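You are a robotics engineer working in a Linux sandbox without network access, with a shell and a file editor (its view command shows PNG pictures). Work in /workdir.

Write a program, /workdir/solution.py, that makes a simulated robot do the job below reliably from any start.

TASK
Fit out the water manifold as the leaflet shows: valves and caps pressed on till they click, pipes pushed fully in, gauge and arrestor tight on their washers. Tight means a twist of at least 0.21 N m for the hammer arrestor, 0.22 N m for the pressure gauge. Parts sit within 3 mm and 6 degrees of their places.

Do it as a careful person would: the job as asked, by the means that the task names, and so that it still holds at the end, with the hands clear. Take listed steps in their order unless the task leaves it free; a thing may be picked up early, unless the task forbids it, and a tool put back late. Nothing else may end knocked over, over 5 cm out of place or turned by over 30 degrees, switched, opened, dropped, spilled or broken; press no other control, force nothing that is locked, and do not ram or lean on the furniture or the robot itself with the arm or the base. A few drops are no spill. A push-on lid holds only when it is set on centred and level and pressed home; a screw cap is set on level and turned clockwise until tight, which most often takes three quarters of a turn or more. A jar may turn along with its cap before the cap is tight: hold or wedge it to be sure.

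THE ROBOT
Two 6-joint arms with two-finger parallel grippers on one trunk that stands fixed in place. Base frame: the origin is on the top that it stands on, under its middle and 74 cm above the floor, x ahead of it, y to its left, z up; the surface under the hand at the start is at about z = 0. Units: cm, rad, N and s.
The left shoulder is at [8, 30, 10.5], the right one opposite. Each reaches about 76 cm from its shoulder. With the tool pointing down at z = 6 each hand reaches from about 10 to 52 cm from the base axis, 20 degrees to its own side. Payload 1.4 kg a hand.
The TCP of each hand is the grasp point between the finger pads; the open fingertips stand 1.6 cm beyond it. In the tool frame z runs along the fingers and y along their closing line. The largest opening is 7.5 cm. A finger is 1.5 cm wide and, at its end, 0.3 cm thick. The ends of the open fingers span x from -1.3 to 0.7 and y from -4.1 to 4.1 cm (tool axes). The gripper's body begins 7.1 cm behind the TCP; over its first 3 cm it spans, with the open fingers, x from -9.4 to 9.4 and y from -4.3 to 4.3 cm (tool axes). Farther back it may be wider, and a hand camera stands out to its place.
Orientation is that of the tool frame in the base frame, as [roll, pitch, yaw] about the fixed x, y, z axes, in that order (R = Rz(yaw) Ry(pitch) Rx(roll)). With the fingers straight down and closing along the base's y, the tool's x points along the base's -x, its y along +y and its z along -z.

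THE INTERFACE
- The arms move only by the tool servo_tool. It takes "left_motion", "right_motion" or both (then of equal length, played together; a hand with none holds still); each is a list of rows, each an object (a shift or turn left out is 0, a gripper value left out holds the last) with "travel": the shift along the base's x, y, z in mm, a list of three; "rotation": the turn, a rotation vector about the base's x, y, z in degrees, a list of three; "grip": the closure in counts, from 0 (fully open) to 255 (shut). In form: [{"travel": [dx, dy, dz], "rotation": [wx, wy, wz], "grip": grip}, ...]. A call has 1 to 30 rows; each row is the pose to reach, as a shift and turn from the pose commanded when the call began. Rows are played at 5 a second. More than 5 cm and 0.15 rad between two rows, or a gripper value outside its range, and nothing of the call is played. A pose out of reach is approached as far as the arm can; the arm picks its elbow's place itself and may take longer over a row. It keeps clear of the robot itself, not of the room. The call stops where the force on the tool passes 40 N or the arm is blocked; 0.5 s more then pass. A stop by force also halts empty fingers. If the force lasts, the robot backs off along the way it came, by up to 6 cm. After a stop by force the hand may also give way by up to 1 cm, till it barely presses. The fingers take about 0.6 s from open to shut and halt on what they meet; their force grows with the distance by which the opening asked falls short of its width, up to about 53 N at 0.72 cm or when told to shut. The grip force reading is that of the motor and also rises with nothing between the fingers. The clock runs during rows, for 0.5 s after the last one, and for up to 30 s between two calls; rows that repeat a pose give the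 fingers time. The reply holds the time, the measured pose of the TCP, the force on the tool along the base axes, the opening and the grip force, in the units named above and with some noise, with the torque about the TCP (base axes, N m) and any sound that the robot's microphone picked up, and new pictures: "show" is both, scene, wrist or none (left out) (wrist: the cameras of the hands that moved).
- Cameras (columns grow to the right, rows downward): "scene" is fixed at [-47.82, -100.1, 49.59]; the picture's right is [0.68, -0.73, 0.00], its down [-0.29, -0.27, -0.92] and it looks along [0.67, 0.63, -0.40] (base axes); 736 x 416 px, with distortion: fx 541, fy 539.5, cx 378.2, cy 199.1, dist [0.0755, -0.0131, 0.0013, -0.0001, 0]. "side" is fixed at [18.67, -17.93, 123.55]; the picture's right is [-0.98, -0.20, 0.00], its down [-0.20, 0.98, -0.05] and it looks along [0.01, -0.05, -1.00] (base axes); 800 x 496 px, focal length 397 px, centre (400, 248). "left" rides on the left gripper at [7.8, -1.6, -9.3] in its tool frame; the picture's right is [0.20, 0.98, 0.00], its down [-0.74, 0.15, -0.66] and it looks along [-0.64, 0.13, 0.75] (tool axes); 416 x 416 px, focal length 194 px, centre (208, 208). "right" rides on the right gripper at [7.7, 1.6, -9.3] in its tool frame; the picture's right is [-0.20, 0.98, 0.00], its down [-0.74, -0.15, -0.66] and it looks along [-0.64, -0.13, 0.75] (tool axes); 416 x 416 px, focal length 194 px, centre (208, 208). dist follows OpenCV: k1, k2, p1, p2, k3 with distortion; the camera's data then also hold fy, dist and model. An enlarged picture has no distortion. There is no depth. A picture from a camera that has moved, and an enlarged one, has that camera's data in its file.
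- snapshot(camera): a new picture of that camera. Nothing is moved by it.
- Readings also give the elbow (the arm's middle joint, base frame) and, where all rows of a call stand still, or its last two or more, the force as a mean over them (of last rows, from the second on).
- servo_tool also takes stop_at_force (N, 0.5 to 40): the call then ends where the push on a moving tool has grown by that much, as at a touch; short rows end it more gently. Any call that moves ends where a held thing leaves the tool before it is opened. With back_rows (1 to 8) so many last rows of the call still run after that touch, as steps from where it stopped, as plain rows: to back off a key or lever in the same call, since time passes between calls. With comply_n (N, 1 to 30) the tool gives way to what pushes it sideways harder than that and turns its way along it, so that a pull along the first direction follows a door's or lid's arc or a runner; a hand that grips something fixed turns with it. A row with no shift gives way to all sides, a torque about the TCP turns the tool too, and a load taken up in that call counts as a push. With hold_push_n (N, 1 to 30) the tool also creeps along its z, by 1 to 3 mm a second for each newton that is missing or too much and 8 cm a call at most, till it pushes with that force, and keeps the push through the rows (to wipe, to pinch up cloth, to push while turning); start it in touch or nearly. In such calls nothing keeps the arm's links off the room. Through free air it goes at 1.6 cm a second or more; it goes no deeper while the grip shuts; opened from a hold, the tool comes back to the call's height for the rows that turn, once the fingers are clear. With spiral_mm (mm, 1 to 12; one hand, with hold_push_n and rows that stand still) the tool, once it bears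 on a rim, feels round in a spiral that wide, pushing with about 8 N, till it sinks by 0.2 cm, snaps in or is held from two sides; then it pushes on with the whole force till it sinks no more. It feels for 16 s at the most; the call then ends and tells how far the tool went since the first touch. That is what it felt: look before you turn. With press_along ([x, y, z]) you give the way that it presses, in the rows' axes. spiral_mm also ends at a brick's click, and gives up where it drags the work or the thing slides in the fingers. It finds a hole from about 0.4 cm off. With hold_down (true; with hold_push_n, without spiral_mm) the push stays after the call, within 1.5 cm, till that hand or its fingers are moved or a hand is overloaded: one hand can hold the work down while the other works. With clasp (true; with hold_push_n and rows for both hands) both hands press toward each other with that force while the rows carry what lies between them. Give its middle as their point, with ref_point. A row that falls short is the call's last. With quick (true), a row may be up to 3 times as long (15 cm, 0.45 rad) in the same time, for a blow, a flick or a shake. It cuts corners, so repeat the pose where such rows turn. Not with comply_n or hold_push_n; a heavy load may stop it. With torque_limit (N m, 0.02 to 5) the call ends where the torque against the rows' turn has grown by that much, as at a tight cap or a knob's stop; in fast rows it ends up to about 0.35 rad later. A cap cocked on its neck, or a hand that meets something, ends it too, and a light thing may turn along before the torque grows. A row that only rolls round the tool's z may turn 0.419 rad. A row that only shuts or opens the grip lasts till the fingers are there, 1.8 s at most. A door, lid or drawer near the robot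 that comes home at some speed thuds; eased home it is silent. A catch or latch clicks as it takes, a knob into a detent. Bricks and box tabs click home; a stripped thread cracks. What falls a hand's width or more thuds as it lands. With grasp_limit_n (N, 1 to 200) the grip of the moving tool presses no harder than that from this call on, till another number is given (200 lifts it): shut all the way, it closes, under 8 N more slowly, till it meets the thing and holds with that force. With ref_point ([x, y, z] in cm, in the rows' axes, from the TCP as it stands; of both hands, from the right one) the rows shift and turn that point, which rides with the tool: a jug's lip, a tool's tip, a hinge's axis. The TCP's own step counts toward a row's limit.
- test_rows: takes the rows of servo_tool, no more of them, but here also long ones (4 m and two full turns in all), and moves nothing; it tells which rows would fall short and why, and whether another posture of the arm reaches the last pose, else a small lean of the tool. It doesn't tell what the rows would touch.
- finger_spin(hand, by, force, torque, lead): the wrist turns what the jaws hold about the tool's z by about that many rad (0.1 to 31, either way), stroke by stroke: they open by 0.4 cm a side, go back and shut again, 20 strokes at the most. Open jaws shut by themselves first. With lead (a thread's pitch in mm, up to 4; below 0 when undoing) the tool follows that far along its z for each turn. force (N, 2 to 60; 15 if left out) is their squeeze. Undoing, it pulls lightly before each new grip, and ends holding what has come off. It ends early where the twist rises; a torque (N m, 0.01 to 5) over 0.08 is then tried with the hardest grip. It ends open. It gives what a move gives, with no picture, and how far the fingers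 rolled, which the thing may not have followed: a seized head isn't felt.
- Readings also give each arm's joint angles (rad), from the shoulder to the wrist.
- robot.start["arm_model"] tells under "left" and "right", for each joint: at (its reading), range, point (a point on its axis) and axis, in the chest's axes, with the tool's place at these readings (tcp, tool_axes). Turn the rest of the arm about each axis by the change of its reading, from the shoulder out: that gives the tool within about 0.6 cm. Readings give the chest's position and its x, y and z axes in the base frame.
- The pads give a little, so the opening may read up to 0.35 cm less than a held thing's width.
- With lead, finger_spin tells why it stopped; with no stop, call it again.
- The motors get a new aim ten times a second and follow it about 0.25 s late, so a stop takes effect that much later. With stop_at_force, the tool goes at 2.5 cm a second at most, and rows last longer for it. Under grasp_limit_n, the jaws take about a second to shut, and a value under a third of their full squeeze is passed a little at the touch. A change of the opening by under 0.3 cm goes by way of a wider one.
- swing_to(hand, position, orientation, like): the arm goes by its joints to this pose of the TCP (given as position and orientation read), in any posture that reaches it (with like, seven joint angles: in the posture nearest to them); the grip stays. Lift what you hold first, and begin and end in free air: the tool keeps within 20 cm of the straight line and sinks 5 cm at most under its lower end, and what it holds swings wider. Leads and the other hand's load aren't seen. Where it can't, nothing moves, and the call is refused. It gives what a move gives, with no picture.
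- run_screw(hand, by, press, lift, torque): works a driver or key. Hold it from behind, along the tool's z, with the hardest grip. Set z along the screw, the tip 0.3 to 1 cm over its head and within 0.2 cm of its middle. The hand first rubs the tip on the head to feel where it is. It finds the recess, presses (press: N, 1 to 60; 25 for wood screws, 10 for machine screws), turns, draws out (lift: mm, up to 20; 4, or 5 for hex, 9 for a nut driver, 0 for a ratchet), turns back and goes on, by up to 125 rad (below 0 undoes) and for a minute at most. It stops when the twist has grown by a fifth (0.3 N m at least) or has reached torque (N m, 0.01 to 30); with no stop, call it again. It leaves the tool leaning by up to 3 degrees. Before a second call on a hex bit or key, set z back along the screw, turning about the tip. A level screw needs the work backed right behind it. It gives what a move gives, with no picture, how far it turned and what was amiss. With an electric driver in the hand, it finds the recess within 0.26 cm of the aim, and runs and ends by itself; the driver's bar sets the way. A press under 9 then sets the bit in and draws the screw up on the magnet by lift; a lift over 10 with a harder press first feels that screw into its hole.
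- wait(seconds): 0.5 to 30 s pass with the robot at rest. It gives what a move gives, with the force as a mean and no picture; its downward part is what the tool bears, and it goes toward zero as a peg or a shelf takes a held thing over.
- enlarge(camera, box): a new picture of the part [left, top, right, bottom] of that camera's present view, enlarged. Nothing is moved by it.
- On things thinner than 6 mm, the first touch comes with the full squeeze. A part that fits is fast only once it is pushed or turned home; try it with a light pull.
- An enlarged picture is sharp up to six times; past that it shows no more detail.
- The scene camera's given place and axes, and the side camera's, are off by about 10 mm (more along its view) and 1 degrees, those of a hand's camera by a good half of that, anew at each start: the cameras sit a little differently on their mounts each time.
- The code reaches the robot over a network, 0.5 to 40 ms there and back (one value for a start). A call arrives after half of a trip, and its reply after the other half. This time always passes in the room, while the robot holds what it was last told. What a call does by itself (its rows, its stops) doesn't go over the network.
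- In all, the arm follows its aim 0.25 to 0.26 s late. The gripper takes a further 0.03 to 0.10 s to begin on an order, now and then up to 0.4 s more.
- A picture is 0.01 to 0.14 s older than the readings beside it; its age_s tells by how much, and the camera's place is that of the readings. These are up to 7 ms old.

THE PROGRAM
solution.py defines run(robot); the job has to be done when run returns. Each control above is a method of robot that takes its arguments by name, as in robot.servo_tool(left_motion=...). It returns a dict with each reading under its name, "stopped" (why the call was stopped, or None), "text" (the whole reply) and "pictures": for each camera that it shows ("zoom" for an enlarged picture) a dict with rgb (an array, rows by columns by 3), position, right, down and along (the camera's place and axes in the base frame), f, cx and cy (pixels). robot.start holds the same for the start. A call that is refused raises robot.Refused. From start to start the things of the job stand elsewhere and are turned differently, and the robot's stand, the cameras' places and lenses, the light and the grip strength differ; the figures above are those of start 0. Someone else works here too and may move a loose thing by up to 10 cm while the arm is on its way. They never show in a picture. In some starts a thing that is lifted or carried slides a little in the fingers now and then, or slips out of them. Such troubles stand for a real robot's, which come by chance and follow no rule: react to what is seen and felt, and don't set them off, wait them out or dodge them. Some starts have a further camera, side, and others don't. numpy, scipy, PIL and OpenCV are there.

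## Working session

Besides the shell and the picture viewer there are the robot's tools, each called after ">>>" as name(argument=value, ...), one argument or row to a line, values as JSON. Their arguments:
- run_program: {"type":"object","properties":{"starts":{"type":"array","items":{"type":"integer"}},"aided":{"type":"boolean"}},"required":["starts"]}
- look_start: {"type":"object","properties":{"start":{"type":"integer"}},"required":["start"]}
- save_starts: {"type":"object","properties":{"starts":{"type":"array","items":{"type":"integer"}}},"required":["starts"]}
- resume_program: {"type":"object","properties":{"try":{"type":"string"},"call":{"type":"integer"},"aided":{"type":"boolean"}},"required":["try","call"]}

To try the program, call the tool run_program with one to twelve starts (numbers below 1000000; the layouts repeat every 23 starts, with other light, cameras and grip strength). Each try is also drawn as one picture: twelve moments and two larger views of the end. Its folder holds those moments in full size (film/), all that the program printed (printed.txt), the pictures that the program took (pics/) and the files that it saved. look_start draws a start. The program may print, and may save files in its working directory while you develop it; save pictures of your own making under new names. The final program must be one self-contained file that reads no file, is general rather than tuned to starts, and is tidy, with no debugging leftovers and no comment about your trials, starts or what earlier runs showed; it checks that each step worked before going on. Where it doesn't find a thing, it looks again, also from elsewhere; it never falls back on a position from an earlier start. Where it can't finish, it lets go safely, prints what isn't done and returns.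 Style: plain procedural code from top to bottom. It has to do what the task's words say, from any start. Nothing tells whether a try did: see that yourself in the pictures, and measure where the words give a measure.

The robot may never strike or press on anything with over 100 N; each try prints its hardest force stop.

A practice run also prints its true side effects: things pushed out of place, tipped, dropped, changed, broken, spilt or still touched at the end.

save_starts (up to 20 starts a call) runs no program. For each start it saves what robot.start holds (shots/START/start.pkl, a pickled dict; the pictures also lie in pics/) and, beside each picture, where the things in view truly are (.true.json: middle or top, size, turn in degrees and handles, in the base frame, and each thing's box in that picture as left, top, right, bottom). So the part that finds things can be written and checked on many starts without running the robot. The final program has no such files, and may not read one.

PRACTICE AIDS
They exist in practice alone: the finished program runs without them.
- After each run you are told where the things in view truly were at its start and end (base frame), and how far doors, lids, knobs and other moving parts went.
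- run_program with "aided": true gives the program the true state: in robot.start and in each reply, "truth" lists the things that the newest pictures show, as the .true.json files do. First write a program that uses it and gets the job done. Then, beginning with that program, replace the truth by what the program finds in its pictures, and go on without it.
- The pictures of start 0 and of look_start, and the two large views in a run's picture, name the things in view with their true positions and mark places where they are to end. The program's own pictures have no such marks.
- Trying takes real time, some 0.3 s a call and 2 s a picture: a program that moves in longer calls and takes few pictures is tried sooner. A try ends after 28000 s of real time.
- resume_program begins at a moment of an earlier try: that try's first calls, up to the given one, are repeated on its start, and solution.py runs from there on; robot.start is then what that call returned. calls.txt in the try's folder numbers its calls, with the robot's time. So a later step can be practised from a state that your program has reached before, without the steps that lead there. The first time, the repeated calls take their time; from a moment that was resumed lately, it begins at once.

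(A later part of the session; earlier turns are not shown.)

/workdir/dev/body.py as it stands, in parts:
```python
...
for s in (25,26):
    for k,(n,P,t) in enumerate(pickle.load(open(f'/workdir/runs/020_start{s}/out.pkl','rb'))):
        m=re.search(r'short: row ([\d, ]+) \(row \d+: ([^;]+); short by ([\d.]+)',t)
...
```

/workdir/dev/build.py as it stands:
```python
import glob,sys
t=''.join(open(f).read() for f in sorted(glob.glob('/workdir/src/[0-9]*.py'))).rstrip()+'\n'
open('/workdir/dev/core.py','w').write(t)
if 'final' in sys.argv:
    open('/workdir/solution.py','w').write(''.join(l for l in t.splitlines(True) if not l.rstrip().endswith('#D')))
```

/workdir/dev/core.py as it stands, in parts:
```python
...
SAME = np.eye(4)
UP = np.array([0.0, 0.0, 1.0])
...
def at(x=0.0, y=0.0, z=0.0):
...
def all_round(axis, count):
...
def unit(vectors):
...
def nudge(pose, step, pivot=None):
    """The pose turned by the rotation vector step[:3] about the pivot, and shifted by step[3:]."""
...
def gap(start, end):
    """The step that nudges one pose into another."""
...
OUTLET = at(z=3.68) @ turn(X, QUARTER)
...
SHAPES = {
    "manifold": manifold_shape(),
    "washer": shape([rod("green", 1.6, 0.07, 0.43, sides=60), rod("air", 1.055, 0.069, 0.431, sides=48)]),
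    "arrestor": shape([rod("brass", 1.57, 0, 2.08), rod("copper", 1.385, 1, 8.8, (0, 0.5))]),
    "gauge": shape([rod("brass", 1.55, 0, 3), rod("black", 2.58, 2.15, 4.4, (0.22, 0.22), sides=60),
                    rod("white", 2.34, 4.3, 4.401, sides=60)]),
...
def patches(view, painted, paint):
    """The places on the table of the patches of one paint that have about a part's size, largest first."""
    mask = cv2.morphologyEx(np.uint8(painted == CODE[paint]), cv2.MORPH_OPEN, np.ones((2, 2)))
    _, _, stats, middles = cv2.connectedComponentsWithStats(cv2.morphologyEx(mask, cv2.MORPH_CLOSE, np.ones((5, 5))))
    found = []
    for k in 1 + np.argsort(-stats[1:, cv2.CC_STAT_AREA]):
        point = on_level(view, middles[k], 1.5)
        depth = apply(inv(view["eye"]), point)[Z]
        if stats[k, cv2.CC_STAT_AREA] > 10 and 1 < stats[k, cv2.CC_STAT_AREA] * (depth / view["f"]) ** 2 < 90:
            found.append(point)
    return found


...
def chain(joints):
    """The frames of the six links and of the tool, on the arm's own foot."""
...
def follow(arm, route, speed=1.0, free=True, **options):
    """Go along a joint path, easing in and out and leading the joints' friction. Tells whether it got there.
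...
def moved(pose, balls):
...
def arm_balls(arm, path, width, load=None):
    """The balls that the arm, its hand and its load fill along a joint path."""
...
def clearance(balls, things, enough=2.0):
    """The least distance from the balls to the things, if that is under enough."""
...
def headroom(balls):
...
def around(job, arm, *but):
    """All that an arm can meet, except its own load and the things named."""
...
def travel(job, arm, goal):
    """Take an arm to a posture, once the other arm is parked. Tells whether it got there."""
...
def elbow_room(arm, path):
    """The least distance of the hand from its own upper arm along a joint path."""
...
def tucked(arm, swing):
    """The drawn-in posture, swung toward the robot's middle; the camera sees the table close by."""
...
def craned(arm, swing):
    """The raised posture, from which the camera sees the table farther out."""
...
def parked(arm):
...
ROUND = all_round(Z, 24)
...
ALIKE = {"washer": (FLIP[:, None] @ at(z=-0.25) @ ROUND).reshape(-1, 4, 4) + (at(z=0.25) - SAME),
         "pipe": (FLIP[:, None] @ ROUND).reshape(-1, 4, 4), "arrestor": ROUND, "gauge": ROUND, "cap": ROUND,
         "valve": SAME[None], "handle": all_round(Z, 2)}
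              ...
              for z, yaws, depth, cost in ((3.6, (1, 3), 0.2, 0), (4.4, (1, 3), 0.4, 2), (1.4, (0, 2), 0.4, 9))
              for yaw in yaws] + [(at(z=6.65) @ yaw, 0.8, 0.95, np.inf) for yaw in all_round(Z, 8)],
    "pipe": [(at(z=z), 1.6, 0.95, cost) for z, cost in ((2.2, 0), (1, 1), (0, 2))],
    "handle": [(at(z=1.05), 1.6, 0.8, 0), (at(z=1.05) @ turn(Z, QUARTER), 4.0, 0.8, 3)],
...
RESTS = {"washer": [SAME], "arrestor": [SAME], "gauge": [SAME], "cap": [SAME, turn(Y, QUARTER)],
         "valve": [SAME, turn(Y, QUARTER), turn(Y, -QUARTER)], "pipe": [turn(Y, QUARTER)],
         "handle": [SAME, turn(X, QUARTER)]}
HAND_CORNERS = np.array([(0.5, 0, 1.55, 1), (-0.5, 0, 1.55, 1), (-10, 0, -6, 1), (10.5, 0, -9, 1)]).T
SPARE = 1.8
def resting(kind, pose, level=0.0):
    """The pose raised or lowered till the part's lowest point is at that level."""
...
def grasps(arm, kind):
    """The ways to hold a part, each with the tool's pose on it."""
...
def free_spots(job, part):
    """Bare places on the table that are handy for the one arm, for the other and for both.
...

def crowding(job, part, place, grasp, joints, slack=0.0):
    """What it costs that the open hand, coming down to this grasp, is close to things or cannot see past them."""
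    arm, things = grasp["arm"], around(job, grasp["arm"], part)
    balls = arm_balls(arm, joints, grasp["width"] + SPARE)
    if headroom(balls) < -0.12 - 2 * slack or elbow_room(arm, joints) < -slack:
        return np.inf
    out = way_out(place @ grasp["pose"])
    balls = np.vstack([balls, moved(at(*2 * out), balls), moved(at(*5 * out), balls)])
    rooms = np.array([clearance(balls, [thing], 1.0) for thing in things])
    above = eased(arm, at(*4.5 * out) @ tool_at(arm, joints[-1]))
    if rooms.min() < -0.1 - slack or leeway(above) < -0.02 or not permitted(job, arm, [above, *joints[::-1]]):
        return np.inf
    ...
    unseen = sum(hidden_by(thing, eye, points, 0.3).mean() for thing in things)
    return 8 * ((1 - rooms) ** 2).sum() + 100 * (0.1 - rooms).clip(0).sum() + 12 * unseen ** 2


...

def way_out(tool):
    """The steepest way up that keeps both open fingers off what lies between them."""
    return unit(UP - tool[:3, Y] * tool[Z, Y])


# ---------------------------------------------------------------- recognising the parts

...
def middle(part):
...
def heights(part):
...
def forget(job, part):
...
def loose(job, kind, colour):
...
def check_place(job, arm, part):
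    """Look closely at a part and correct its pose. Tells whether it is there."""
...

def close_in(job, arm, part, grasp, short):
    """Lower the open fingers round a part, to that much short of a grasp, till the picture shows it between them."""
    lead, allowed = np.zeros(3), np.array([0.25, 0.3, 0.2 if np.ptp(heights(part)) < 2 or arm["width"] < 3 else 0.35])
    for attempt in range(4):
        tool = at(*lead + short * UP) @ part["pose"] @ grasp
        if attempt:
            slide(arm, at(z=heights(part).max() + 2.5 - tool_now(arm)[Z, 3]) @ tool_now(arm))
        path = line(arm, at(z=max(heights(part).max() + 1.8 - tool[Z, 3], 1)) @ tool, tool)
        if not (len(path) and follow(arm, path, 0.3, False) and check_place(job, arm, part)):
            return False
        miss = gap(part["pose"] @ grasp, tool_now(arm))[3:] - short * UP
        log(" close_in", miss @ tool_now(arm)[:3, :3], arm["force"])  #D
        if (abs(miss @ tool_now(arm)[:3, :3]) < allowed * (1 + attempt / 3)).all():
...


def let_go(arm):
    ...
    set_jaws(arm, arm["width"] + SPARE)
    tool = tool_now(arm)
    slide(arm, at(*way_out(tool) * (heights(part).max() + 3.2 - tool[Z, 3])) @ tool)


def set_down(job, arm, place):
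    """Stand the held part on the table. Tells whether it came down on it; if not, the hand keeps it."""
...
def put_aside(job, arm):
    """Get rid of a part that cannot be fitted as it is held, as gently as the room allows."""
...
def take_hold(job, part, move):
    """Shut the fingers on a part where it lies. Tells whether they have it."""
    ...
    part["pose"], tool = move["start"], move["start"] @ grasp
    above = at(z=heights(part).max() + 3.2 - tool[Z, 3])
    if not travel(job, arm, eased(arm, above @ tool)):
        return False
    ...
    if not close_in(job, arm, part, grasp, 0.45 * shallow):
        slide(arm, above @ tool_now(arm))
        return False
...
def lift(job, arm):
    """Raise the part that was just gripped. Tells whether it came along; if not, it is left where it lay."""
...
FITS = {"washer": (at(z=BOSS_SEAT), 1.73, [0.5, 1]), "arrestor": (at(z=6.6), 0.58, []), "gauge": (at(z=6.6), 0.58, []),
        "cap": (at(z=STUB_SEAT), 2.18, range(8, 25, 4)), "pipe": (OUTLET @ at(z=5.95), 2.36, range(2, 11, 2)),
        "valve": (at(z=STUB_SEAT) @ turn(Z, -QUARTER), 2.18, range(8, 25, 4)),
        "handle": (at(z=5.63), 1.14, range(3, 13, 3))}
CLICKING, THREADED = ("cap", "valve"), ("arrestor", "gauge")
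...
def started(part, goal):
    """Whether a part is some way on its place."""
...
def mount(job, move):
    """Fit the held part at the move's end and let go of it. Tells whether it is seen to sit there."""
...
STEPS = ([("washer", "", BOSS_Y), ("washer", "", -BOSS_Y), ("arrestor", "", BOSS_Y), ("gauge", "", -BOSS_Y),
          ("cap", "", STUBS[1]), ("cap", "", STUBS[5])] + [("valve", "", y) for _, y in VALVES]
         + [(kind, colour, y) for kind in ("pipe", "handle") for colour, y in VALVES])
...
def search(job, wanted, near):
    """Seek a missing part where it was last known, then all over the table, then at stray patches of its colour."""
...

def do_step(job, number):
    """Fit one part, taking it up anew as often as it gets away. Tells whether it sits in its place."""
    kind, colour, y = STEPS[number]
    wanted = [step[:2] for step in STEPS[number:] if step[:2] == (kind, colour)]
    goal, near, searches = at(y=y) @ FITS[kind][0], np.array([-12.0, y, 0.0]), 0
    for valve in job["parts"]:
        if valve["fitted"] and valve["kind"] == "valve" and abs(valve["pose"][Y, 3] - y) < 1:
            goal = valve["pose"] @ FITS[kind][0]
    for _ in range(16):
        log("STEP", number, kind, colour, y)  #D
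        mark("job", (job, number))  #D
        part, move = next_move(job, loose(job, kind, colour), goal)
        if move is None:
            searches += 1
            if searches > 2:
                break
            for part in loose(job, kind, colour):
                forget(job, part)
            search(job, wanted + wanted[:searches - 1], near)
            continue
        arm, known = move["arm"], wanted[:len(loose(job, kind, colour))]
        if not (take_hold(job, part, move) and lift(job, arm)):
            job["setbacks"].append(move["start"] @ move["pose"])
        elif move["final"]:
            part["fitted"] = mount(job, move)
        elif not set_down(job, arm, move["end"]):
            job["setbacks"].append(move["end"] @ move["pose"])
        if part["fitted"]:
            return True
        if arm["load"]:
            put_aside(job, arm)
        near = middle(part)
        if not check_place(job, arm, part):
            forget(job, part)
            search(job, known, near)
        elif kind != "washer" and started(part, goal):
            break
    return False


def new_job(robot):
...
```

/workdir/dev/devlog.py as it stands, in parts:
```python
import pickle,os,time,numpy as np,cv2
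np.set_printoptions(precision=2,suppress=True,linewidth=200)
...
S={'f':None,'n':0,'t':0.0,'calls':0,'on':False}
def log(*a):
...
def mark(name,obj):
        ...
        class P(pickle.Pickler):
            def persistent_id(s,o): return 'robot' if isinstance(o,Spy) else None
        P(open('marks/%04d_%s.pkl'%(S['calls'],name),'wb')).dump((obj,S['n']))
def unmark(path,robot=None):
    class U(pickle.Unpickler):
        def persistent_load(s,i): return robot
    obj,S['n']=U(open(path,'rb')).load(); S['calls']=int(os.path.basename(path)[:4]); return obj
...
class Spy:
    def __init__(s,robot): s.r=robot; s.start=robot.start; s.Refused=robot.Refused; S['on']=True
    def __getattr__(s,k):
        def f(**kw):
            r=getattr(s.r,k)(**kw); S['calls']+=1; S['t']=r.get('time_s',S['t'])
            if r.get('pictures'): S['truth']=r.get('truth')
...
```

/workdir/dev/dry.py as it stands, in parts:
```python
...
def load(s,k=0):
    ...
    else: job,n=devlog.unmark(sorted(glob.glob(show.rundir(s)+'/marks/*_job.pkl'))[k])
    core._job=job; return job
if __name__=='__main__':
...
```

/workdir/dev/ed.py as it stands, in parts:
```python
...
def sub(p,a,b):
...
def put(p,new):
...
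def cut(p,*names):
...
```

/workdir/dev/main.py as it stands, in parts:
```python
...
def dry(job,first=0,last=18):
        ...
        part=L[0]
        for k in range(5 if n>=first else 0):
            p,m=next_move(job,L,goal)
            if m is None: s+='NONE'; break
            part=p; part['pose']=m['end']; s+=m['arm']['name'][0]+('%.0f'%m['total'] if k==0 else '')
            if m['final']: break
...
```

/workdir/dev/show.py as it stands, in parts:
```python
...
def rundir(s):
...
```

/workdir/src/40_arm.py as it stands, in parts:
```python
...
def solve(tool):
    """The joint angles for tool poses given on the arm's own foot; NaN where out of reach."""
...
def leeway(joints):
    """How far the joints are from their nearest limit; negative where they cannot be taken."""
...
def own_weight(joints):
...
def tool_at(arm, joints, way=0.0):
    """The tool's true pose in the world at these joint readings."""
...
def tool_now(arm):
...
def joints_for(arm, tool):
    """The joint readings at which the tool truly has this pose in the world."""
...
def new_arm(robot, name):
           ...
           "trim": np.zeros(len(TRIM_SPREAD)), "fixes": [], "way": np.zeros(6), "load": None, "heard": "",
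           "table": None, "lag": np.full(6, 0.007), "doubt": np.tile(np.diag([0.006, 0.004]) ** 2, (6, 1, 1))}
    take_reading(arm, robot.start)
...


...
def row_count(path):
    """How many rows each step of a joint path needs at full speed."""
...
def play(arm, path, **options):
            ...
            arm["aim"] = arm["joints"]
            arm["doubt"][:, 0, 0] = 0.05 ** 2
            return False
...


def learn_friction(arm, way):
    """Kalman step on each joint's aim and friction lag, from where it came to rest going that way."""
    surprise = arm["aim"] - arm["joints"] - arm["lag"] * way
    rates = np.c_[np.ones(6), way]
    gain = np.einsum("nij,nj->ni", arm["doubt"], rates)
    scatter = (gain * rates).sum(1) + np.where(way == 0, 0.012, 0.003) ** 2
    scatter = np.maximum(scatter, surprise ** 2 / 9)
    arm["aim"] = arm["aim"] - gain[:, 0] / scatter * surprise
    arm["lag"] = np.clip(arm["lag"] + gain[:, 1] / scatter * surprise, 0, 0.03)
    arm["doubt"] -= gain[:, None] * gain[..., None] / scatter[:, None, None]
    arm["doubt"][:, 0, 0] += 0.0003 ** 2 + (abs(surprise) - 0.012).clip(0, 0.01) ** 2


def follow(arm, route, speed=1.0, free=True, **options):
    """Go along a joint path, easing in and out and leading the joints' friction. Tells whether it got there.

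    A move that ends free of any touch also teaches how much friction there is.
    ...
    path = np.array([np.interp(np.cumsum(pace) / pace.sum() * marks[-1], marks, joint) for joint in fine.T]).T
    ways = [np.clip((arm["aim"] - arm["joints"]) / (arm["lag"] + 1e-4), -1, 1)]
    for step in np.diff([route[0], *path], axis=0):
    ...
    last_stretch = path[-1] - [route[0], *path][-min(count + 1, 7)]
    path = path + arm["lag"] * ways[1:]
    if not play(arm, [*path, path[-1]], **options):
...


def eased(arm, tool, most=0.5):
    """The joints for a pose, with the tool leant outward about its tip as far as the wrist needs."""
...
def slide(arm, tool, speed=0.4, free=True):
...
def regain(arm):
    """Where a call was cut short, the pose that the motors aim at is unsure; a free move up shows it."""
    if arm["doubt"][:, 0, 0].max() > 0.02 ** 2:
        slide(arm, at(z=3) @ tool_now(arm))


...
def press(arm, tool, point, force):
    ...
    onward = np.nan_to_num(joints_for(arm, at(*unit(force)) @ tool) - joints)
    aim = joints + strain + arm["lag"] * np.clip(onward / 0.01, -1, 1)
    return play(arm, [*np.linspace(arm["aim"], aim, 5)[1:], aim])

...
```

```bash
cd /workdir && python - <<'EOF'
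import sys; sys.path.insert(0,'/workdir/dev')
from why import *
for m,g in (('0226',[-0.53,1.07,0.65,0.98,-0.75,-0.83]),('0338',[-0.31,0.91,0.91,0.75,0.28,0.4])):
    job,n=devlog.unmark(f'runs/019_start32/marks/{m}_job.pkl'); a=job['arms'][0]; g=np.array(g)
    print(a['joints'],a['aim']-a['joints'])
    for r in (3,6,10,15): p=eased(a,at(z=r)@tool_at(a,g),1.4); print(p,row_count([a['joints'],p,g]))
EOF
```

```text
[-0.7   0.94  0.77  1.36 -0.51  1.92] [ 0.    0.01  0.01 -0.01  0.01  0.01]
[-0.53  1.14  0.4   1.17 -0.75 -0.83] [22.23  1.01]
[-0.53  1.08  0.41  1.16 -0.76 -0.83] [22.42  1.28]
[-0.54  1.04  0.35  1.19 -0.77 -0.82] [22.19  2.12]
[-0.54  0.95  0.38  1.13 -0.78 -0.81] [21.77  3.16]
[-0.31  0.81  0.74  1.4  -0.08 -1.75] [ 0.01 -0.01  0.04 -0.02  0.02 -0.  ]
[-0.31  0.92  0.78  0.87  0.28  0.4 ] [15.88  0.65]
[-0.31  0.96  0.58  1.03  0.28  0.4 ] [15.88  1.31]
[-0.31  0.97  0.42  1.13  0.28  0.4 ] [15.95  2.14]
[-0.31  0.92  0.35  1.15  0.29  0.39] [16.09  3.18]
```

```bash
cd /workdir && cat > dev/probe2.py <<'EOF'
import os; os.environ['OPENBLAS_NUM_THREADS']='1'
import pickle,devlog
from core import *
def run(robot):
    robot=devlog.Spy(robot); job=new_job(robot); arm=job['arms'][0]; rng=np.random.default_rng(1); D=[]; q0=arm['aim']
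    follow(arm,[craned(arm,0),tucked(arm,0),parked(arm)],1,False)
    for k in range(50):
        while True:
            q=rng.uniform([-2,-.6,.6,-.3,-.9,-1.9],[-.9,1.2,2.6,1.45,.9,1.9]); T=chain(q)[-1]; P=np.linspace(arm['joints'],q,8)
            if T[2,2]<-.3 and 13<T[2,3]<20 and headroom(arm_balls(arm,P,7.5))>10 and elbow_room(arm,P)>=2: break
        for goal,sp in ((q,1),(q+rng.choice([-.04,.04],6)*[1,.6,1,1,1,1],.3)):
            a=arm['joints']; ok=follow(arm,[goal],sp,False); D.append((ok,a,goal,arm['aim'],arm['joints']))
    pickle.dump((q0,D),open('out.pkl','wb'))
EOF
```

```text
(no output)
```

>>> run_program(
  starts=[25,26,31,33],
)

```text
start 25: the simulator could not run this start; take another

start 26: the simulator could not run this start; take another

start 31: the simulator could not run this start; take another

start 33: the simulator could not run this start; take another
```

```bash
cd /workdir && cat > /tmp/a.py <<'EOF'
import sys; sys.path.insert(0,'/workdir/dev')
from show import *
from scipy.optimize import least_squares
np.set_printoptions(precision=1)
for s in (25,26,31,33):
    q0,D=pickle.load(open(rundir(s)+'/out.pkl','rb')); ok,a,g,aim,q=map(np.array,zip(*D)); n=np.argmin(np.r_[ok,False]); a,g,aim,q=a[:n],g[:n],aim[:n],q[:n]
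    w=np.sign(g-a); tau=own_weight(q); T=chain(aim)[-1]; print(s,n)
    def res(p,m):
        p=p*np.repeat(m,6); t=solve(at(*p[3:6])@T@nudge(SAME,np.r_[p[:3],0,0,0]))
        return np.nan_to_num(q-(t-w*(p[6:12]+p[12:18]*abs(tau))+p[18:24]*tau+p[24:30]))
    for m in ([1,1,0,0,0],[1,1,1,0,0],[1,1,1,1,0],[1,1,1,1,1]):
        p=least_squares(lambda p:np.r_[res(p,m).ravel(),1e-4*p],np.zeros(30),x_scale=np.r_[.01,.01,.01,1,1,1,[.01]*24]).x
        r=res(p,m); print(m,1000*r.std(0),(10*gap(chain(q-r)[-1],chain(q)[-1])[:,3:]).std(0))
        if sum(m)==4: print('  e',p[:6]*[1000,1000,1000,10,10,10],'lag',1000*p[6:12],1000*p[12:17],'droop',1000*p[18:23])
EOF
python /tmp/a.py
```

```text
Traceback (most recent call last):
  File "/tmp/a.py", line 6, in <module>
    q0,D=pickle.load(open(rundir(s)+'/out.pkl','rb')); ok,a,g,aim,q=map(np.array,zip(*D)); n=np.argmin(np.r_[ok,False]); a,g,aim,q=a[:n],g[:n],aim[:n],q[:n]
                     ~~~~^^^^^^^^^^^^^^^^^^^^^^^^^^^
FileNotFoundError: [Errno 2] No such file or directory: '/workdir/runs/022_start25/out.pkl'
```

```bash
cd /workdir; ls -la runs/022_start25 runs/022_start26; tail -n 3 runs/022_start25/*.txt; ps aux --sort=-%cpu | head -5 | cut -c1-150; df -h /workdir | tail -1; free -m
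```

```text
runs/022_start25:
total 24
drwxr-xr-x  4 agent agent 4096 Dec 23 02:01 .
drwxr-xr-x 39 agent agent 4096 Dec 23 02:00 ..
drwxr-xr-x  2 agent agent 4096 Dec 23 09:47 .link
-rw-r--r--  1 agent agent 2753 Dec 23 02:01 log.txt
drwxr-xr-x  2 agent agent 4096 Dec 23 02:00 pics
-rw-r--r--  1 agent agent    0 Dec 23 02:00 printed.txt
-rw-r--r--  1 agent agent   68 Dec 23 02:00 solution.py

runs/022_start26:
total 24
drwxr-xr-x  4 agent agent 4096 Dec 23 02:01 .
drwxr-xr-x 39 agent agent 4096 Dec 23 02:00 ..
drwxr-xr-x  2 agent agent 4096 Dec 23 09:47 .link
-rw-r--r--  1 agent agent 2751 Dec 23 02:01 log.txt
drwxr-xr-x  2 agent agent 4096 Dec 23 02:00 pics
-rw-r--r--  1 agent agent    0 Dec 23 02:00 printed.txt
-rw-r--r--  1 agent agent   68 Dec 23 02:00 solution.py
==> runs/022_start25/log.txt <==
  19   47.0   follow 6 miss [-3.  8. -1.  1.  0. -1.] way [-1. -1.  1. -1.  1.  1.] lag [7. 7. 7. 7. 7. 7.] [ 2.9 -2.5  1.8] 0.05
  20   51.5   follow 19 miss [ 1. -5.  0. -1. -2. -2.] way [ 1.  1. -1.  1.  1.  1.] lag [7. 7. 7. 7. 7. 7.] [-5.8  7.9 -4.1] 0.03
  21   53.4   follow 6 miss [-3.  9.  7. -1. -2. -1.] way [-1. -1.  1.  1.  1.  1.] lag [7. 7. 7. 7. 7. 7.] [ 1.4 -1.1 -0.3] 0.07

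==> runs/022_start25/printed.txt <==
USER       PID %CPU %MEM    VSZ   RSS TTY      STAT START   TIME COMMAND
root      1173  0.3  0.0      0     0 ?        I    Dec22   2:53 [kdamond.0]
root         1  0.3  0.3  66104 13660 ?        S<Ll Dec22   2:48 /process_api --firecracker-init --addr 0.0.0.0:2024 --max-ws-buffer-size 32768 --bloc
root      6392  0.1  0.0      0     0 ?        I    09:47   0:00 [kworker/0:2-virtio_vsock]
/dev/vda        252G  7.5G   74G  10% /
               total        used        free      shared  buff/cache   available
Mem:            3984         382        2791          13        1068        3602
Swap:              0           0           0
```

```bash
cd /workdir
python - <<'EOF'
import sys; sys.path.insert(0,'dev')
from ed import *
sub('dev/devlog.py','import pickle,os,time,','import faulthandler,pickle,os,time,')
sub('dev/devlog.py',"S['on']=True\n","S['on']=True; s.t0=time.time(); s.dog=open('stall.txt','w'); faulthandler.dump_traceback_later(S.get('stall',900),exit=True,file=s.dog)\n")
sub('dev/devlog.py',"            r=getattr(s.r,k)(**kw);","            assert time.time()-s.t0<S.get('limit',5000),'dev time limit'\n            faulthandler.dump_traceback_later(S.get('stall',900),exit=True,file=s.dog)\n            r=getattr(s.r,k)(**kw);")
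sub('dev/probe2.py',"        while True:","        for _ in range(300):")
sub('dev/probe2.py',">10 and elbow_room(arm,P)>=2: break\n",">9.5 and elbow_room(arm,P[1:])>=2: break\n        else: continue\n")
sub('dev/probe2.py',"    robot=devlog.Spy(robot);","    devlog.S.update(stall=90,limit=500); robot=devlog.Spy(robot);")
sub('dev/probe2.py',"range(50)","range(36)")
sub('dev/probe2.py',"    pickle.dump(","        pickle.dump(")
EOF
cat dev/probe2.py; rm -rf runs/022*
```

```text
import os; os.environ['OPENBLAS_NUM_THREADS']='1'
import pickle,devlog
from core import *
def run(robot):
    devlog.S.update(stall=90,limit=500); robot=devlog.Spy(robot); job=new_job(robot); arm=job['arms'][0]; rng=np.random.default_rng(1); D=[]; q0=arm['aim']
    follow(arm,[craned(arm,0),tucked(arm,0),parked(arm)],1,False)
    for k in range(36):
        for _ in range(300):
            q=rng.uniform([-2,-.6,.6,-.3,-.9,-1.9],[-.9,1.2,2.6,1.45,.9,1.9]); T=chain(q)[-1]; P=np.linspace(arm['joints'],q,8)
            if T[2,2]<-.3 and 13<T[2,3]<20 and headroom(arm_balls(arm,P,7.5))>9.5 and elbow_room(arm,P[1:])>=2: break
        else: continue
        for goal,sp in ((q,1),(q+rng.choice([-.04,.04],6)*[1,.6,1,1,1,1],.3)):
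            a=arm['joints']; ok=follow(arm,[goal],sp,False); D.append((ok,a,goal,arm['aim'],arm['joints']))
        pickle.dump((q0,D),open('out.pkl','wb'))
```

>>> run_program(
  starts=[26,31,33],
)

```text
start 26: the program ran to its end; ended at 30 s after 11 calls; force stops 0; side effects: none; picture: runs/023_start26/film.png
truly, at the start (base frame, cm): red tee handle middle [37.7, -14.8, 0.9], turned 174.0 degrees; red pipe middle [32.5, 18.3, 0.8], turned -92.0 degrees; red tee handle middle [50.1, -30.1, 0.9], turned 39.0 degrees; red pipe middle [24.5, 5.5, 1.8], turned -90.0 degrees; blue tee handle middle [16.2, -20.1, 0.9], turned -95.0 degrees; blue pipe middle [35.1, 4.1, 0.8], turned -91.0 degrees; blue tee handle middle [22.9, -23.3, 0.9], turned -157.0 degrees; blue pipe middle [25.7, -3.0, 0.8], turned 102.0 degrees; fiber washer middle [21.0, -63.6, 1.8], turned -93.0 degrees; fiber washer middle [20.7, -69.5, 1.8], turned -93.0 degrees; stop valve middle [31.5, -60.8, 3.4], turned 168.0 degrees; stop valve middle [22.0, -46.2, 3.4], turned 122.0 degrees; stop valve middle [14.8, -64.4, 3.4], turned 30.0 degrees; stop valve middle [37.9, -71.5, 3.4], turned -138.0 degrees; blanking cap middle [37.4, -36.1, 1.4], turned -149.0 degrees; blanking cap middle [49.6, -59.6, 1.4], turned -123.0 degrees
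truly, at the end (base frame, cm): red tee handle middle [37.7, -14.8, 0.9], turned 174.0 degrees; red pipe middle [32.5, 18.3, 0.8], turned -92.0 degrees; red pipe middle [24.5, 5.5, 1.8], turned -90.0 degrees; blue tee handle middle [16.2, -20.1, 0.9], turned -95.0 degrees; blue pipe middle [35.1, 4.1, 0.8], turned -91.0 degrees; blue tee handle middle [22.9, -23.3, 0.9], turned -157.0 degrees; blue pipe middle [25.7, -3.0, 0.8], turned 102.0 degrees; fiber washer middle [21.0, -63.6, 1.8], turned -93.0 degrees; fiber washer middle [20.7, -69.5, 1.8], turned -93.0 degrees; stop valve middle [31.5, -60.8, 3.4], turned 168.0 degrees; stop valve middle [22.0, -46.2, 3.4], turned 122.0 degrees; stop valve middle [14.8, -64.4, 3.4], turned 30.0 degrees; stop valve middle [37.9, -71.5, 3.4], turned -138.0 degrees; blanking cap middle [49.6, -59.6, 1.4], turned -123.0 degrees; hammer arrestor middle [13.1, -10.0, 4.4], turned -77.0 degrees; pressure gauge middle [42.9, -57.4, 2.2], turned -83.0 degrees

start 31: the program ran to its end; ended at 29 s after 11 calls; force stops 0; side effects: none; picture: runs/023_start31/film.png
truly, at the start (base frame, cm): red tee handle middle [42.7, 16.8, 0.9], turned 129.0 degrees; red pipe middle [12.1, 3.0, 0.8], turned -125.0 degrees; red tee handle middle [32.3, -0.2, 0.9], turned -101.0 degrees; red pipe middle [16.7, -6.3, 0.8], turned -67.0 degrees; blue tee handle middle [46.4, -20.2, 0.9], turned 54.0 degrees; blue pipe middle [23.8, 5.5, 1.8], turned -88.0 degrees; blue tee handle middle [25.3, 27.5, 0.9], turned 156.0 degrees; blue pipe middle [24.5, 1.5, 1.8], turned -90.0 degrees; fiber washer middle [21.0, -63.4, 1.8], turned -90.0 degrees; fiber washer middle [21.0, -69.6, 1.8], turned -90.0 degrees; stop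 valve middle [30.6, -57.2, 3.4], turned -103.0 degrees; stop valve middle [30.4, -75.3, 3.4], turned 79.0 degrees; stop valve middle [39.7, -52.7, 3.4], turned 61.0 degrees; stop valve middle [2.6, -59.7, 3.4], turned 102.0 degrees; blanking cap middle [22.4, -56.7, 1.4], turned -166.0 degrees; blanking cap middle [36.5, -36.4, 1.4], turned 158.0 degrees
truly, at the end (base frame, cm): red tee handle middle [42.7, 16.8, 0.9], turned 129.0 degrees; red pipe middle [12.1, 3.0, 0.8], turned -125.0 degrees; red tee handle middle [32.3, -0.2, 0.9], turned -101.0 degrees; red pipe middle [16.7, -6.3, 0.8], turned -67.0 degrees; blue tee handle middle [46.4, -20.2, 0.9], turned 54.0 degrees; blue pipe middle [23.8, 5.5, 1.8], turned -88.0 degrees; blue tee handle middle [25.3, 27.5, 0.9], turned 156.0 degrees; blue pipe middle [24.5, 1.5, 1.8], turned -90.0 degrees; fiber washer middle [21.0, -63.4, 1.8], turned -90.0 degrees; fiber washer middle [21.0, -69.6, 1.8], turned -90.0 degrees; stop valve middle [30.6, -57.2, 3.4], turned -103.0 degrees; stop valve middle [30.4, -75.3, 3.4], turned 79.0 degrees; stop valve middle [39.7, -52.7, 3.4], turned 61.0 degrees; stop valve middle [2.6, -59.7, 3.4], turned 102.0 degrees; blanking cap middle [22.4, -56.7, 1.4], turned -166.0 degrees; blanking cap middle [36.5, -36.4, 1.4], turned 158.0 degrees

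start 33: the program ran to its end; ended at 30 s after 11 calls; force stops 0; side effects: none; picture: runs/023_start33/film.png
truly, at the start (base frame, cm): red tee handle middle [46.7, -33.8, 0.9], turned -133.0 degrees; red pipe middle [13.9, 10.4, 0.8], turned -82.0 degrees; red tee handle middle [40.3, 23.3, 0.9], turned 29.0 degrees; red pipe middle [24.5, 5.5, 1.8], turned -90.0 degrees; blue tee handle middle [17.6, -6.6, 0.9], turned 58.0 degrees; blue pipe middle [24.5, 9.5, 1.8], turned -90.0 degrees; blue tee handle middle [39.0, -6.3, 0.9], turned 41.0 degrees; blue pipe middle [35.6, 0.4, 0.8], turned -81.0 degrees; fiber washer middle [21.0, -63.4, 1.8], turned -90.0 degrees; fiber washer middle [21.0, -69.6, 1.8], turned -90.0 degrees; stop valve middle [39.0, -74.3, 3.4], turned -99.0 degrees; stop valve middle [13.2, -71.0, 3.4], turned -22.0 degrees; stop valve middle [47.0, -49.7, 3.4], turned 172.0 degrees; stop valve middle [21.6, -50.8, 3.4], turned 133.0 degrees; blanking cap middle [38.3, -49.3, 1.4], turned -30.0 degrees; blanking cap middle [28.2, -59.2, 1.4], turned -36.0 degrees
truly, at the end (base frame, cm): red tee handle middle [46.7, -33.8, 0.9], turned -133.0 degrees; red pipe middle [13.9, 10.4, 0.8], turned -82.0 degrees; red tee handle middle [40.3, 23.3, 0.9], turned 29.0 degrees; red pipe middle [24.5, 5.5, 1.8], turned -90.0 degrees; blue tee handle middle [17.6, -6.6, 0.9], turned 58.0 degrees; blue pipe middle [24.5, 9.5, 1.8], turned -90.0 degrees; blue tee handle middle [39.0, -6.3, 0.9], turned 41.0 degrees; blue pipe middle [35.6, 0.4, 0.8], turned -81.0 degrees; fiber washer middle [21.0, -63.4, 1.8], turned -90.0 degrees; fiber washer middle [21.0, -69.6, 1.8], turned -90.0 degrees; stop valve middle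 [39.0, -74.3, 3.4], turned -99.0 degrees; stop valve middle [13.2, -71.0, 3.4], turned -22.0 degrees; stop valve middle [47.0, -49.7, 3.4], turned 172.0 degrees; stop valve middle [21.6, -50.8, 3.4], turned 133.0 degrees; blanking cap middle [38.3, -49.3, 1.4], turned -30.0 degrees; blanking cap middle [28.2, -59.2, 1.4], turned -36.0 degrees
```

```bash
cd /workdir && sed -i 's/(25,26,31,33)/(26,31,33)/' /tmp/a.py && python /tmp/a.py
```

```text
26 10
[1, 1, 0, 0, 0] [1.5 2.8 2.7 2.5 1.8 2.9] [0.4 0.4 0.8]
[1, 1, 1, 0, 0] [1.6 2.1 2.7 2.4 2.  2.9] [0.4 0.4 0.6]
[1, 1, 1, 1, 0] [1.2 1.8 2.4 2.1 1.9 2.2] [0.3 0.4 0.3]
  e [-0.4  3.6  1.3 -0.4  1.6 -0.4] lag [ 4.9  8.9 13.7 11.1  6.6  8.1] [-0.   0.4 -0.9 -0.6 54.3] droop [ -0.    1.   -0.8  -0.6 -44.1]
[1, 1, 1, 1, 1] [1.3 1.1 1.6 1.3 2.  1.7] [0.5 0.4 0.4]
31 10
[1, 1, 0, 0, 0] [1.5 2.7 1.5 2.4 2.3 2.8] [0.5 0.4 1.1]
[1, 1, 1, 0, 0] [1.5 1.5 1.4 2.1 2.4 2. ] [0.5 0.4 0.6]
[1, 1, 1, 1, 0] [1.5 1.4 1.3 1.6 2.3 1.8] [0.4 0.4 0.5]
  e [ 0.5  1.8  0.1 -0.4  0.4  0.5] lag [ 3.6  4.5 23.7  7.3  8.7 11.8] [-0.   1.3 -2.2  4.9 25.3] droop [ -0.    0.5   0.6  -4.8 -25.1]
[1, 1, 1, 1, 1] [1.5 1.1 1.2 1.5 2.3 1.8] [0.3 0.3 0.5]
33 10
[1, 1, 0, 0, 0] [1.3 3.1 2.8 2.1 2.7 1.7] [0.4 0.6 1.3]
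[1, 1, 1, 0, 0] [1.4 1.6 2.9 2.  2.7 1.4] [0.4 0.5 0.9]
[1, 1, 1, 1, 0] [1.6 1.1 2.4 1.5 3.1 1.3] [0.4 0.5 0.7]
  e [ 1.  -0.4  2.   0.1 -0.3  0.2] lag [ 5.2  1.5  8.  11.2 13.3  9.7] [  0.    1.7   0.5  -2.5 -55.6] droop [ 0.   0.4  0.7  0.7 31.7]
[1, 1, 1, 1, 1] [1.2 1.2 2.3 1.3 3.  1.1] [0.3 0.5 0.7]
```

```bash
cd /workdir && python - <<'EOF'
import sys; sys.path.insert(0,'dev')
from ed import *
# --- aim filter
put(40,'''def learn_friction(arm, way):
    """Kalman step on the commanded pose and the joints' friction, from where they came to rest going that way."""
    def corrected(error):
        return solve(at(*error[3:6]) @ chain(aim)[-1] @ nudge(SAME, np.r_[error[:3], 0, 0, 0]))

    aim, doubt = arm["aim"], arm["doubt"]
    surprise = arm["joints"] + trail(arm, aim) * way - aim
    rates = np.vstack([[(corrected(1e-5 * e) - aim) / 1e-5 for e in np.eye(6)],
                       -np.diag(trail(arm, aim) / arm["lag"] * way)])
    scatter = rates.T @ doubt @ rates + np.diag(np.where(way == 0, 0.012, 0.003) ** 2)
    oddness = surprise @ inv(scatter) @ surprise / 20
    gain = doubt @ rates @ inv(scatter) / max(oddness, 1)
    if leeway(corrected(gain @ surprise)) > -1:
        arm["aim"] = corrected(gain @ surprise)
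        arm["lag"] = np.clip(arm["lag"] + (gain @ surprise)[6:], 0.001, 0.03)
        arm["doubt"] = doubt - gain @ rates.T @ doubt + doubts(0.0002 + 0.005 * np.clip(oddness - 1, 0, 2), 0.0004)''')
sub(40,'''def learn_friction''','''def trail(arm, joints):
    """How far friction keeps each joint behind its aim; the shoulder rubs the more, the more it bears."""
    return arm["lag"] * (1 + 0.18 * abs(own_weight(joints)) * (np.arange(6) == 1))


def doubts(aim, lag):
    """The covariance of the commanded pose and the six lags, from their spreads as angles."""
    return np.diag(np.repeat([aim, 30 * aim, lag, lag], 3) ** 2)


def learn_friction''')
sub(40,'''"lag": np.full(6, 0.007), "doubt": np.tile(np.diag([0.006, 0.004]) ** 2, (6, 1, 1))}''','''"lag": np.repeat([0.005, 0.009], [2, 4]), "doubt": doubts(0.003, 0.004)}''')
sub(40,'''arm["doubt"][:, 0, 0] = 0.05 ** 2''','''arm["doubt"] = doubts(0.05, 0.001)''')
sub(40,'''arm["doubt"][:, 0, 0].max() > 0.02 ** 2''','''arm["doubt"][0, 0] > 0.02 ** 2''')
sub(40,'''/ (arm["lag"] + 1e-4), -1, 1)]''','''/ trail(arm, arm["joints"]), -1, 1)]''')
sub(40,'''path + arm["lag"] * ways[1:]''','''path + trail(arm, path) * ways[1:]''')
sub(40,'''strain + arm["lag"] * np''','''strain + trail(arm, joints) * np''')
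# --- grasps
sub(65,'''              for yaw in yaws] + [(at(z=6.65) @ yaw, 0.8, 0.95, np.inf) for yaw in all_round(Z, 8)],''','''              for yaw in yaws] + [(at(z=6.65) @ yaw, 0.8, 0.95, np.inf) for yaw in all_round(Z, 8)]
             + [(OUTLET @ at(z=2.75) @ roll, 2.4, 0.6, np.inf) for roll in ROUND],''')
sub(65,'((2.2, 0), (1, 1), (0, 2))','((2.2, 0), (1, 1), (0, 2), (3.5, 3))')
sub(65,'''    found = []
    for (frame''','''    if kind in arm["grasps"]:
        return arm["grasps"][kind]
    found = arm["grasps"][kind] = []
    for (frame''')
sub(40,'''"table": None,''','''"table": None, "grasps": {},''')
put(65,'''def reachable(job, kind, places, fitting, ways):
    """The pairs of a place and a grasp that one arm can take: their numbers, the cost, the posture there and one on the way."""
    arm, poses = ways[0]["arm"], np.array([grasp["pose"] for grasp in ways])
    widths = np.array([grasp["width"] for grasp in ways])
    upward = np.einsum("pi,gij->pgj", places[:, Z], poses)
    slope = abs(upward[..., Y])
    steepest = np.where(fitting, 0.8, 0.1 if kind == "pipe" else 0.98)[:, None]
    lowest = (upward @ HAND_CORNERS).min(2) - (slope - 0.1).clip(0) * (widths + SPARE) / 2
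    place, way = np.nonzero((slope < steepest) & (upward[..., Z] < -0.2) & (lowest > -0.1))
    tools, fitting = places[place] @ poses[way], fitting[place]
    before = tools.copy()
    before[:, :3, 3] += np.where(fitting[:, None], (FITS[kind][1] + 0.7) * places[place, :3, Z], 2.5 * UP)
    joints, backed = joints_for(arm, tools), joints_for(arm, before)
    slack = np.minimum(leeway(joints), leeway(backed) + 0.03)
    cost = 30 * (0.25 - slack).clip(0) ** 2 + 4 * (1 + tools[:, Z, Z]) + 10 * slope[place, way]
    cost += 4 * (widths[way] < 1) + 0.1 * abs(joints[:, 5])
    if kind in THREADED:
        cost += fitting * 40 / (0.1 + np.bincount(way, fitting & (slack > 0.04))[way])
    for tool in job["setbacks"]:
        cost += 6 * np.exp(-((tools - tool) ** 2 @ [3, 3, 3, 0.05]).sum(1))
    return np.c_[place, way, cost, joints, backed][slack > 0.04]''')
cut(65,'plan','next_move','way_out')
sub(65,'def crowding(','''def way_out(tool):
    """The steepest way up that keeps both open fingers off what lies between them."""
    return unit(UP - tool[:3, Y] * tool[Z, Y])


def crowding(''')
sub(65,'''    return 8 * ((1 - rooms) ** 2).sum() + 100 * (0.1 - rooms).clip(0).sum() + 12 * unseen ** 2''','''    skimming = headroom(balls[balls[:, 3] > 2]) < 1.8
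    return 8 * ((1 - rooms) ** 2).sum() + 100 * (0.1 - rooms).clip(0).sum() + 12 * unseen ** 2 + 5 * skimming''')
put(65,'''def least_of(values, groups, count):
    least = np.full(count, np.inf)
    np.minimum.at(least, groups, values)
    return least


def plan(job, part, goal, stopovers=(), later=None):
    """The first move on the cheapest way to take a part to its goal, perhaps by way of the stopovers; or None.

    A stage is a pose of the part, and a hold is one grasp of it at one stage. Given the job as it will
    stand later, the part has to wait for that at a stopover.
    """
    kind = part["kind"]
    stages = np.array([part["pose"], goal, *stopovers])
    places = (stages[:, None] @ ALIKE[kind]).reshape(-1, 4, 4)
    stage_of = np.repeat(np.arange(len(stages)), len(ALIKE[kind]))
    right_way = (stage_of != 1) | (places[:, :3, Z] @ goal[:3, Z] > 0)
    places, stage_of, ways, holds = places[right_way], stage_of[right_way], [], []
    for arm in job["arms"]:
        holds.append(reachable(job, kind, places, stage_of == 1, grasps(arm, kind)))
        holds[-1][:, 1] += len(ways)
        ways += grasps(arm, kind)
    holds = np.vstack(holds)
    place, way, cost = holds[:, 0].astype(int), holds[:, 1].astype(int), holds[:, 2]
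    stage, fitting_cost, checked = stage_of[place], np.array([grasp["cost"] for grasp in ways])[way], set()
    for _ in range(1000):
        puts = [np.where(stage == 1, cost + fitting_cost, np.inf)]
        takes = [cost + least_of(puts[0], way, len(ways))[way]]
        for _ in range(3 if len(stopovers) else 0):
            puts.append(np.where(stage > 1, cost + 6 + least_of(takes[-1], stage, len(stages))[stage], np.inf))
            takes.append(cost + least_of(puts[-1], way, len(ways))[way])
        totals = [np.min(take[stage == 0], initial=np.inf) for take in takes]
        if later:
            totals[0] = np.inf
        if min(totals) == np.inf:
            break
        steps, here = [], 0
        for level in range(np.argmin(totals), -1, -1):
            steps.append(np.argmin(np.where(stage == here, takes[level], np.inf)))
            steps.append(np.argmin(np.where(way == way[steps[-1]], puts[level], np.inf)))
            here = stage[steps[-1]]
        if checked.issuperset(steps):
            log("plan", kind, len(holds), len(checked), np.array(totals), ways[way[steps[0]]]["arm"]["name"], ways[way[steps[0]]]["width"], cost[steps], holds[steps[:2], 3:9].ravel())  #D
            return dict(ways[way[steps[0]]], part=part, start=places[place[steps[0]]], end=places[place[steps[1]]],
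                        final=len(steps) == 2, total=min(totals))
        for k in set(steps) - checked:
            postures = holds[k, 3:].reshape(2, 6)[:1 + (stage[k] == 1)]
            cost[k] += crowding(later if later and stage[k] else job, part, places[place[k]], ways[way[k]], postures)
            checked.add(k)
    return None


def total(move):
    return move["total"] if move else np.inf


def stopovers_for(job, part):
    """The poses in which a part can be set down on its way."""
    kind, things = part["kind"], around(job, job["arms"][0], part)
    places = [resting(kind, spot @ yaw @ rest) for spot in free_spots(job, part) for rest in RESTS[kind]
              for yaw in all_round(Z, 1 if len(ALIKE[kind]) > 2 and rest[Z, Z] > 0.9 else 8)]
    balls = np.c_[SHAPES[kind]["edges"][:60, :3], np.ones(60)]
    return [place for place in places if clearance(moved(place, balls), things) > 0]


def next_move(job, parts, goal):
    """Which of these parts to take, and how: straight to the goal or, if that is awkward, to a better place first."""
    moves = [None]
    for part in parts:
        part["pose"] = resting(part["kind"], part["pose"], max(heights(part).min(), 0))
        moves.append(plan(job, part, goal))
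    if min(map(total, moves)) > 16:
        moves += [plan(job, part, goal, stopovers_for(job, part)) for part in parts]
    return min(moves, key=total)''')
# --- approach along way_out
sub(78,'def close_in(','''def drawn_off(part, tool, spare):
    """The tool drawn back from a part till its TCP is about that far clear of it."""
    return at(*way_out(tool) * max(heights(part).max() + spare - tool[Z, 3], 1)) @ tool


def close_in(''')
sub(78,'''    for attempt in range(4):
        tool = at(*lead + short * UP)''','''    short = short * way_out(part["pose"] @ grasp)
    for attempt in range(4):
        tool = at(*lead + short)''')
sub(78,'''slide(arm, at(z=heights(part).max() + 2.5 - tool_now(arm)[Z, 3]) @ tool_now(arm))''','''slide(arm, drawn_off(part, tool_now(arm), 2.5))''')
sub(78,'''at(z=max(heights(part).max() + 1.8 - tool[Z, 3], 1)) @ tool, tool)''','''drawn_off(part, tool, 1.8), tool)''')
sub(78,'''[3:] - short * UP''','''[3:] - short''')
sub(78,'''    tool = tool_now(arm)
    slide(arm, at(*way_out(tool) * (heights(part).max() + 3.2 - tool[Z, 3])) @ tool)''','''    slide(arm, drawn_off(part, tool_now(arm), 3.2))''')
sub(78,'''    above = at(z=heights(part).max() + 3.2 - tool[Z, 3])
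    if not travel(job, arm, eased(arm, above @ tool)):''','''    if not travel(job, arm, eased(arm, drawn_off(part, tool, 3.2))):''')
sub(78,'''slide(arm, above @ tool_now(arm))''','''slide(arm, drawn_off(part, tool_now(arm), 3.2))''')
# --- job
sub(90,'def do_step(','''def goal_of(job, number):
    """The pose in which a step's part is to sit."""
    kind, _, y = STEPS[number]
    seat = at(y=y) @ (FITS["valve"][0] if kind in ("pipe", "handle") else SAME)
    for valve in job["parts"]:
        if valve["fitted"] and valve["kind"] == "valve" and abs(valve["pose"][Y, 3] - y) < 1:
            seat = valve["pose"]
    return seat @ FITS[kind][0]


def foreseen(job, first, last):
    """The job as it will stand once these steps are done too."""
    return dict(job, parts=job["parts"] + [{"kind": STEPS[k][0], "pose": goal_of(job, k)} for k in range(first, last)])


def clearing_move(job, number, chosen):
    """A move that saves a later part from being boxed in by this step, if one is needed."""
    soon = foreseen(job, number, number + 1)
    for part in job["parts"]:
        turns = [k for k in range(number + 1, len(STEPS)) if STEPS[k][:2] == (part["kind"], part["colour"])]
        if turns and not part["fitted"] and part is not chosen and norm(middle(part) - middle(soon["parts"][-1])) < 20:
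            goal, later = goal_of(job, turns[-1]), foreseen(job, number, turns[-1])
            if_left = total(next_move(soon, [part], goal))
            move = plan(job, part, goal, stopovers_for(later, part), later) if if_left > 14 else None
            if total(move) + 2 < if_left:
                log("CLEAR", part["kind"], middle(part), if_left, total(move))  #D
                return move
    return None


def do_step(''')
put(90,'''def do_step(job, number):
    """Fit one part, taking it up anew as often as it gets away. Tells whether it sits in its place."""
    kind, colour, y = STEPS[number]
    wanted = [step[:2] for step in STEPS[number:] if step[:2] == (kind, colour)]
    goal, near, searches = goal_of(job, number), np.array([-12.0, y, 0.0]), 0
    for attempt in range(20):
        log("STEP", number, kind, colour, y)  #D
        mark("job", (job, number))  #D
        move = next_move(job, loose(job, kind, colour), goal)
        if move is None:
            searches += 1
            if searches > 2:
                break
            for part in loose(job, kind, colour):
                near = middle(part)
                forget(job, part)
            search(job, wanted + wanted[:searches - 1], near)
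            continue
        if move["final"] and attempt < 10:
            move = clearing_move(job, number, move["part"]) or move
        arm, part = move["arm"], move["part"]
        known = [(part["kind"], part["colour"])] * len(loose(job, part["kind"], part["colour"]))
        log("MOVE", part["kind"], arm["name"], move["width"], move["total"], move["final"], middle(part), joints_for(arm, move["start"] @ move["pose"]))  #D
        if not (take_hold(job, part, move) and lift(job, arm)):
            job["setbacks"].append(move["start"] @ move["pose"])
        elif move["final"]:
            part["fitted"] = mount(job, move)
        elif not set_down(job, arm, move["end"]):
            job["setbacks"].append(move["end"] @ move["pose"])
        if part["fitted"]:
            return True
        if arm["load"]:
            put_aside(job, arm)
        near = middle(part)
        if not check_place(job, arm, part):
            forget(job, part)
            search(job, known, near)
        elif kind != "washer" and started(part, goal):
            break
    return False''')
sub('dev/main.py','''        for k in range(5 if n>=first else 0):
            p,m=next_move(job,L,goal)
            if m is None: s+='NONE'; break
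            part=p; part['pose']=m['end'];''','''        for k in range(7 if n>=first else 0):
            m=next_move(job,L,goal)
            if m is None: s+='NONE'; break
            c=m['final'] and clearing_move(job,n,m['part'])
            if c: c['part']['pose']=c['end']; s+='[%s%.0f]'%(c['part']['kind'][0].upper(),c['total']); continue
            part=m['part']; part['pose']=m['end'];''')
sub('dev/dry.py','''    core._job=job; return job''','''    for a in job['arms']: a['grasps']={}
    core._job=job; return job''')
sub('dev/devlog.py',"def persistent_id(s,o): return 'robot' if isinstance(o,Spy) else None","def persistent_id(s,o): return 'robot' if isinstance(o,Spy) else 'grasps' if type(o) is dict and 'washer' in o else None")
sub('dev/devlog.py',"def persistent_load(s,i): return robot","def persistent_load(s,i): return robot if i=='robot' else {}")
EOF
python dev/build.py; time timeout 550 dev/dryall 0 22
```

```text
L0 9:r12r 11:r15
L1 9:r16r
L2 15:NONE
L3 10:[H8]r 14:[H9]r 17:NONE
L4 15:r10
L5 4:[C12]r 11:r15 15:r11
L6 9:r13r 11:r15
L7 9:r17r
L8 15:r10
L9 0:r13 1:r21 5:r16 6:[H18]r 8:r10r 9:r15r 13:r10
L10
L11
L12 15:l10r
L13 2:[P10]r 3:MISSING 5:MISSING 9:r16r
L14 15:l12r
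L15 9:r12r 13:l10r
L16 0:r10 1:r18 5:r10 8:r24r 9:r30r 12:r10 13:r11r 17:NONE
L17
L18 0:[P9]r 9:NONE 15:r10
L19 0:r10 1:r22 7:r13 9:r39lr 10:[H11]r 13:r10 17:r12
L20 0:r10
L21 15:r21
L22 5:r21r
real	4m30.686s
user	8m19.344s
sys	0m1.151s
```

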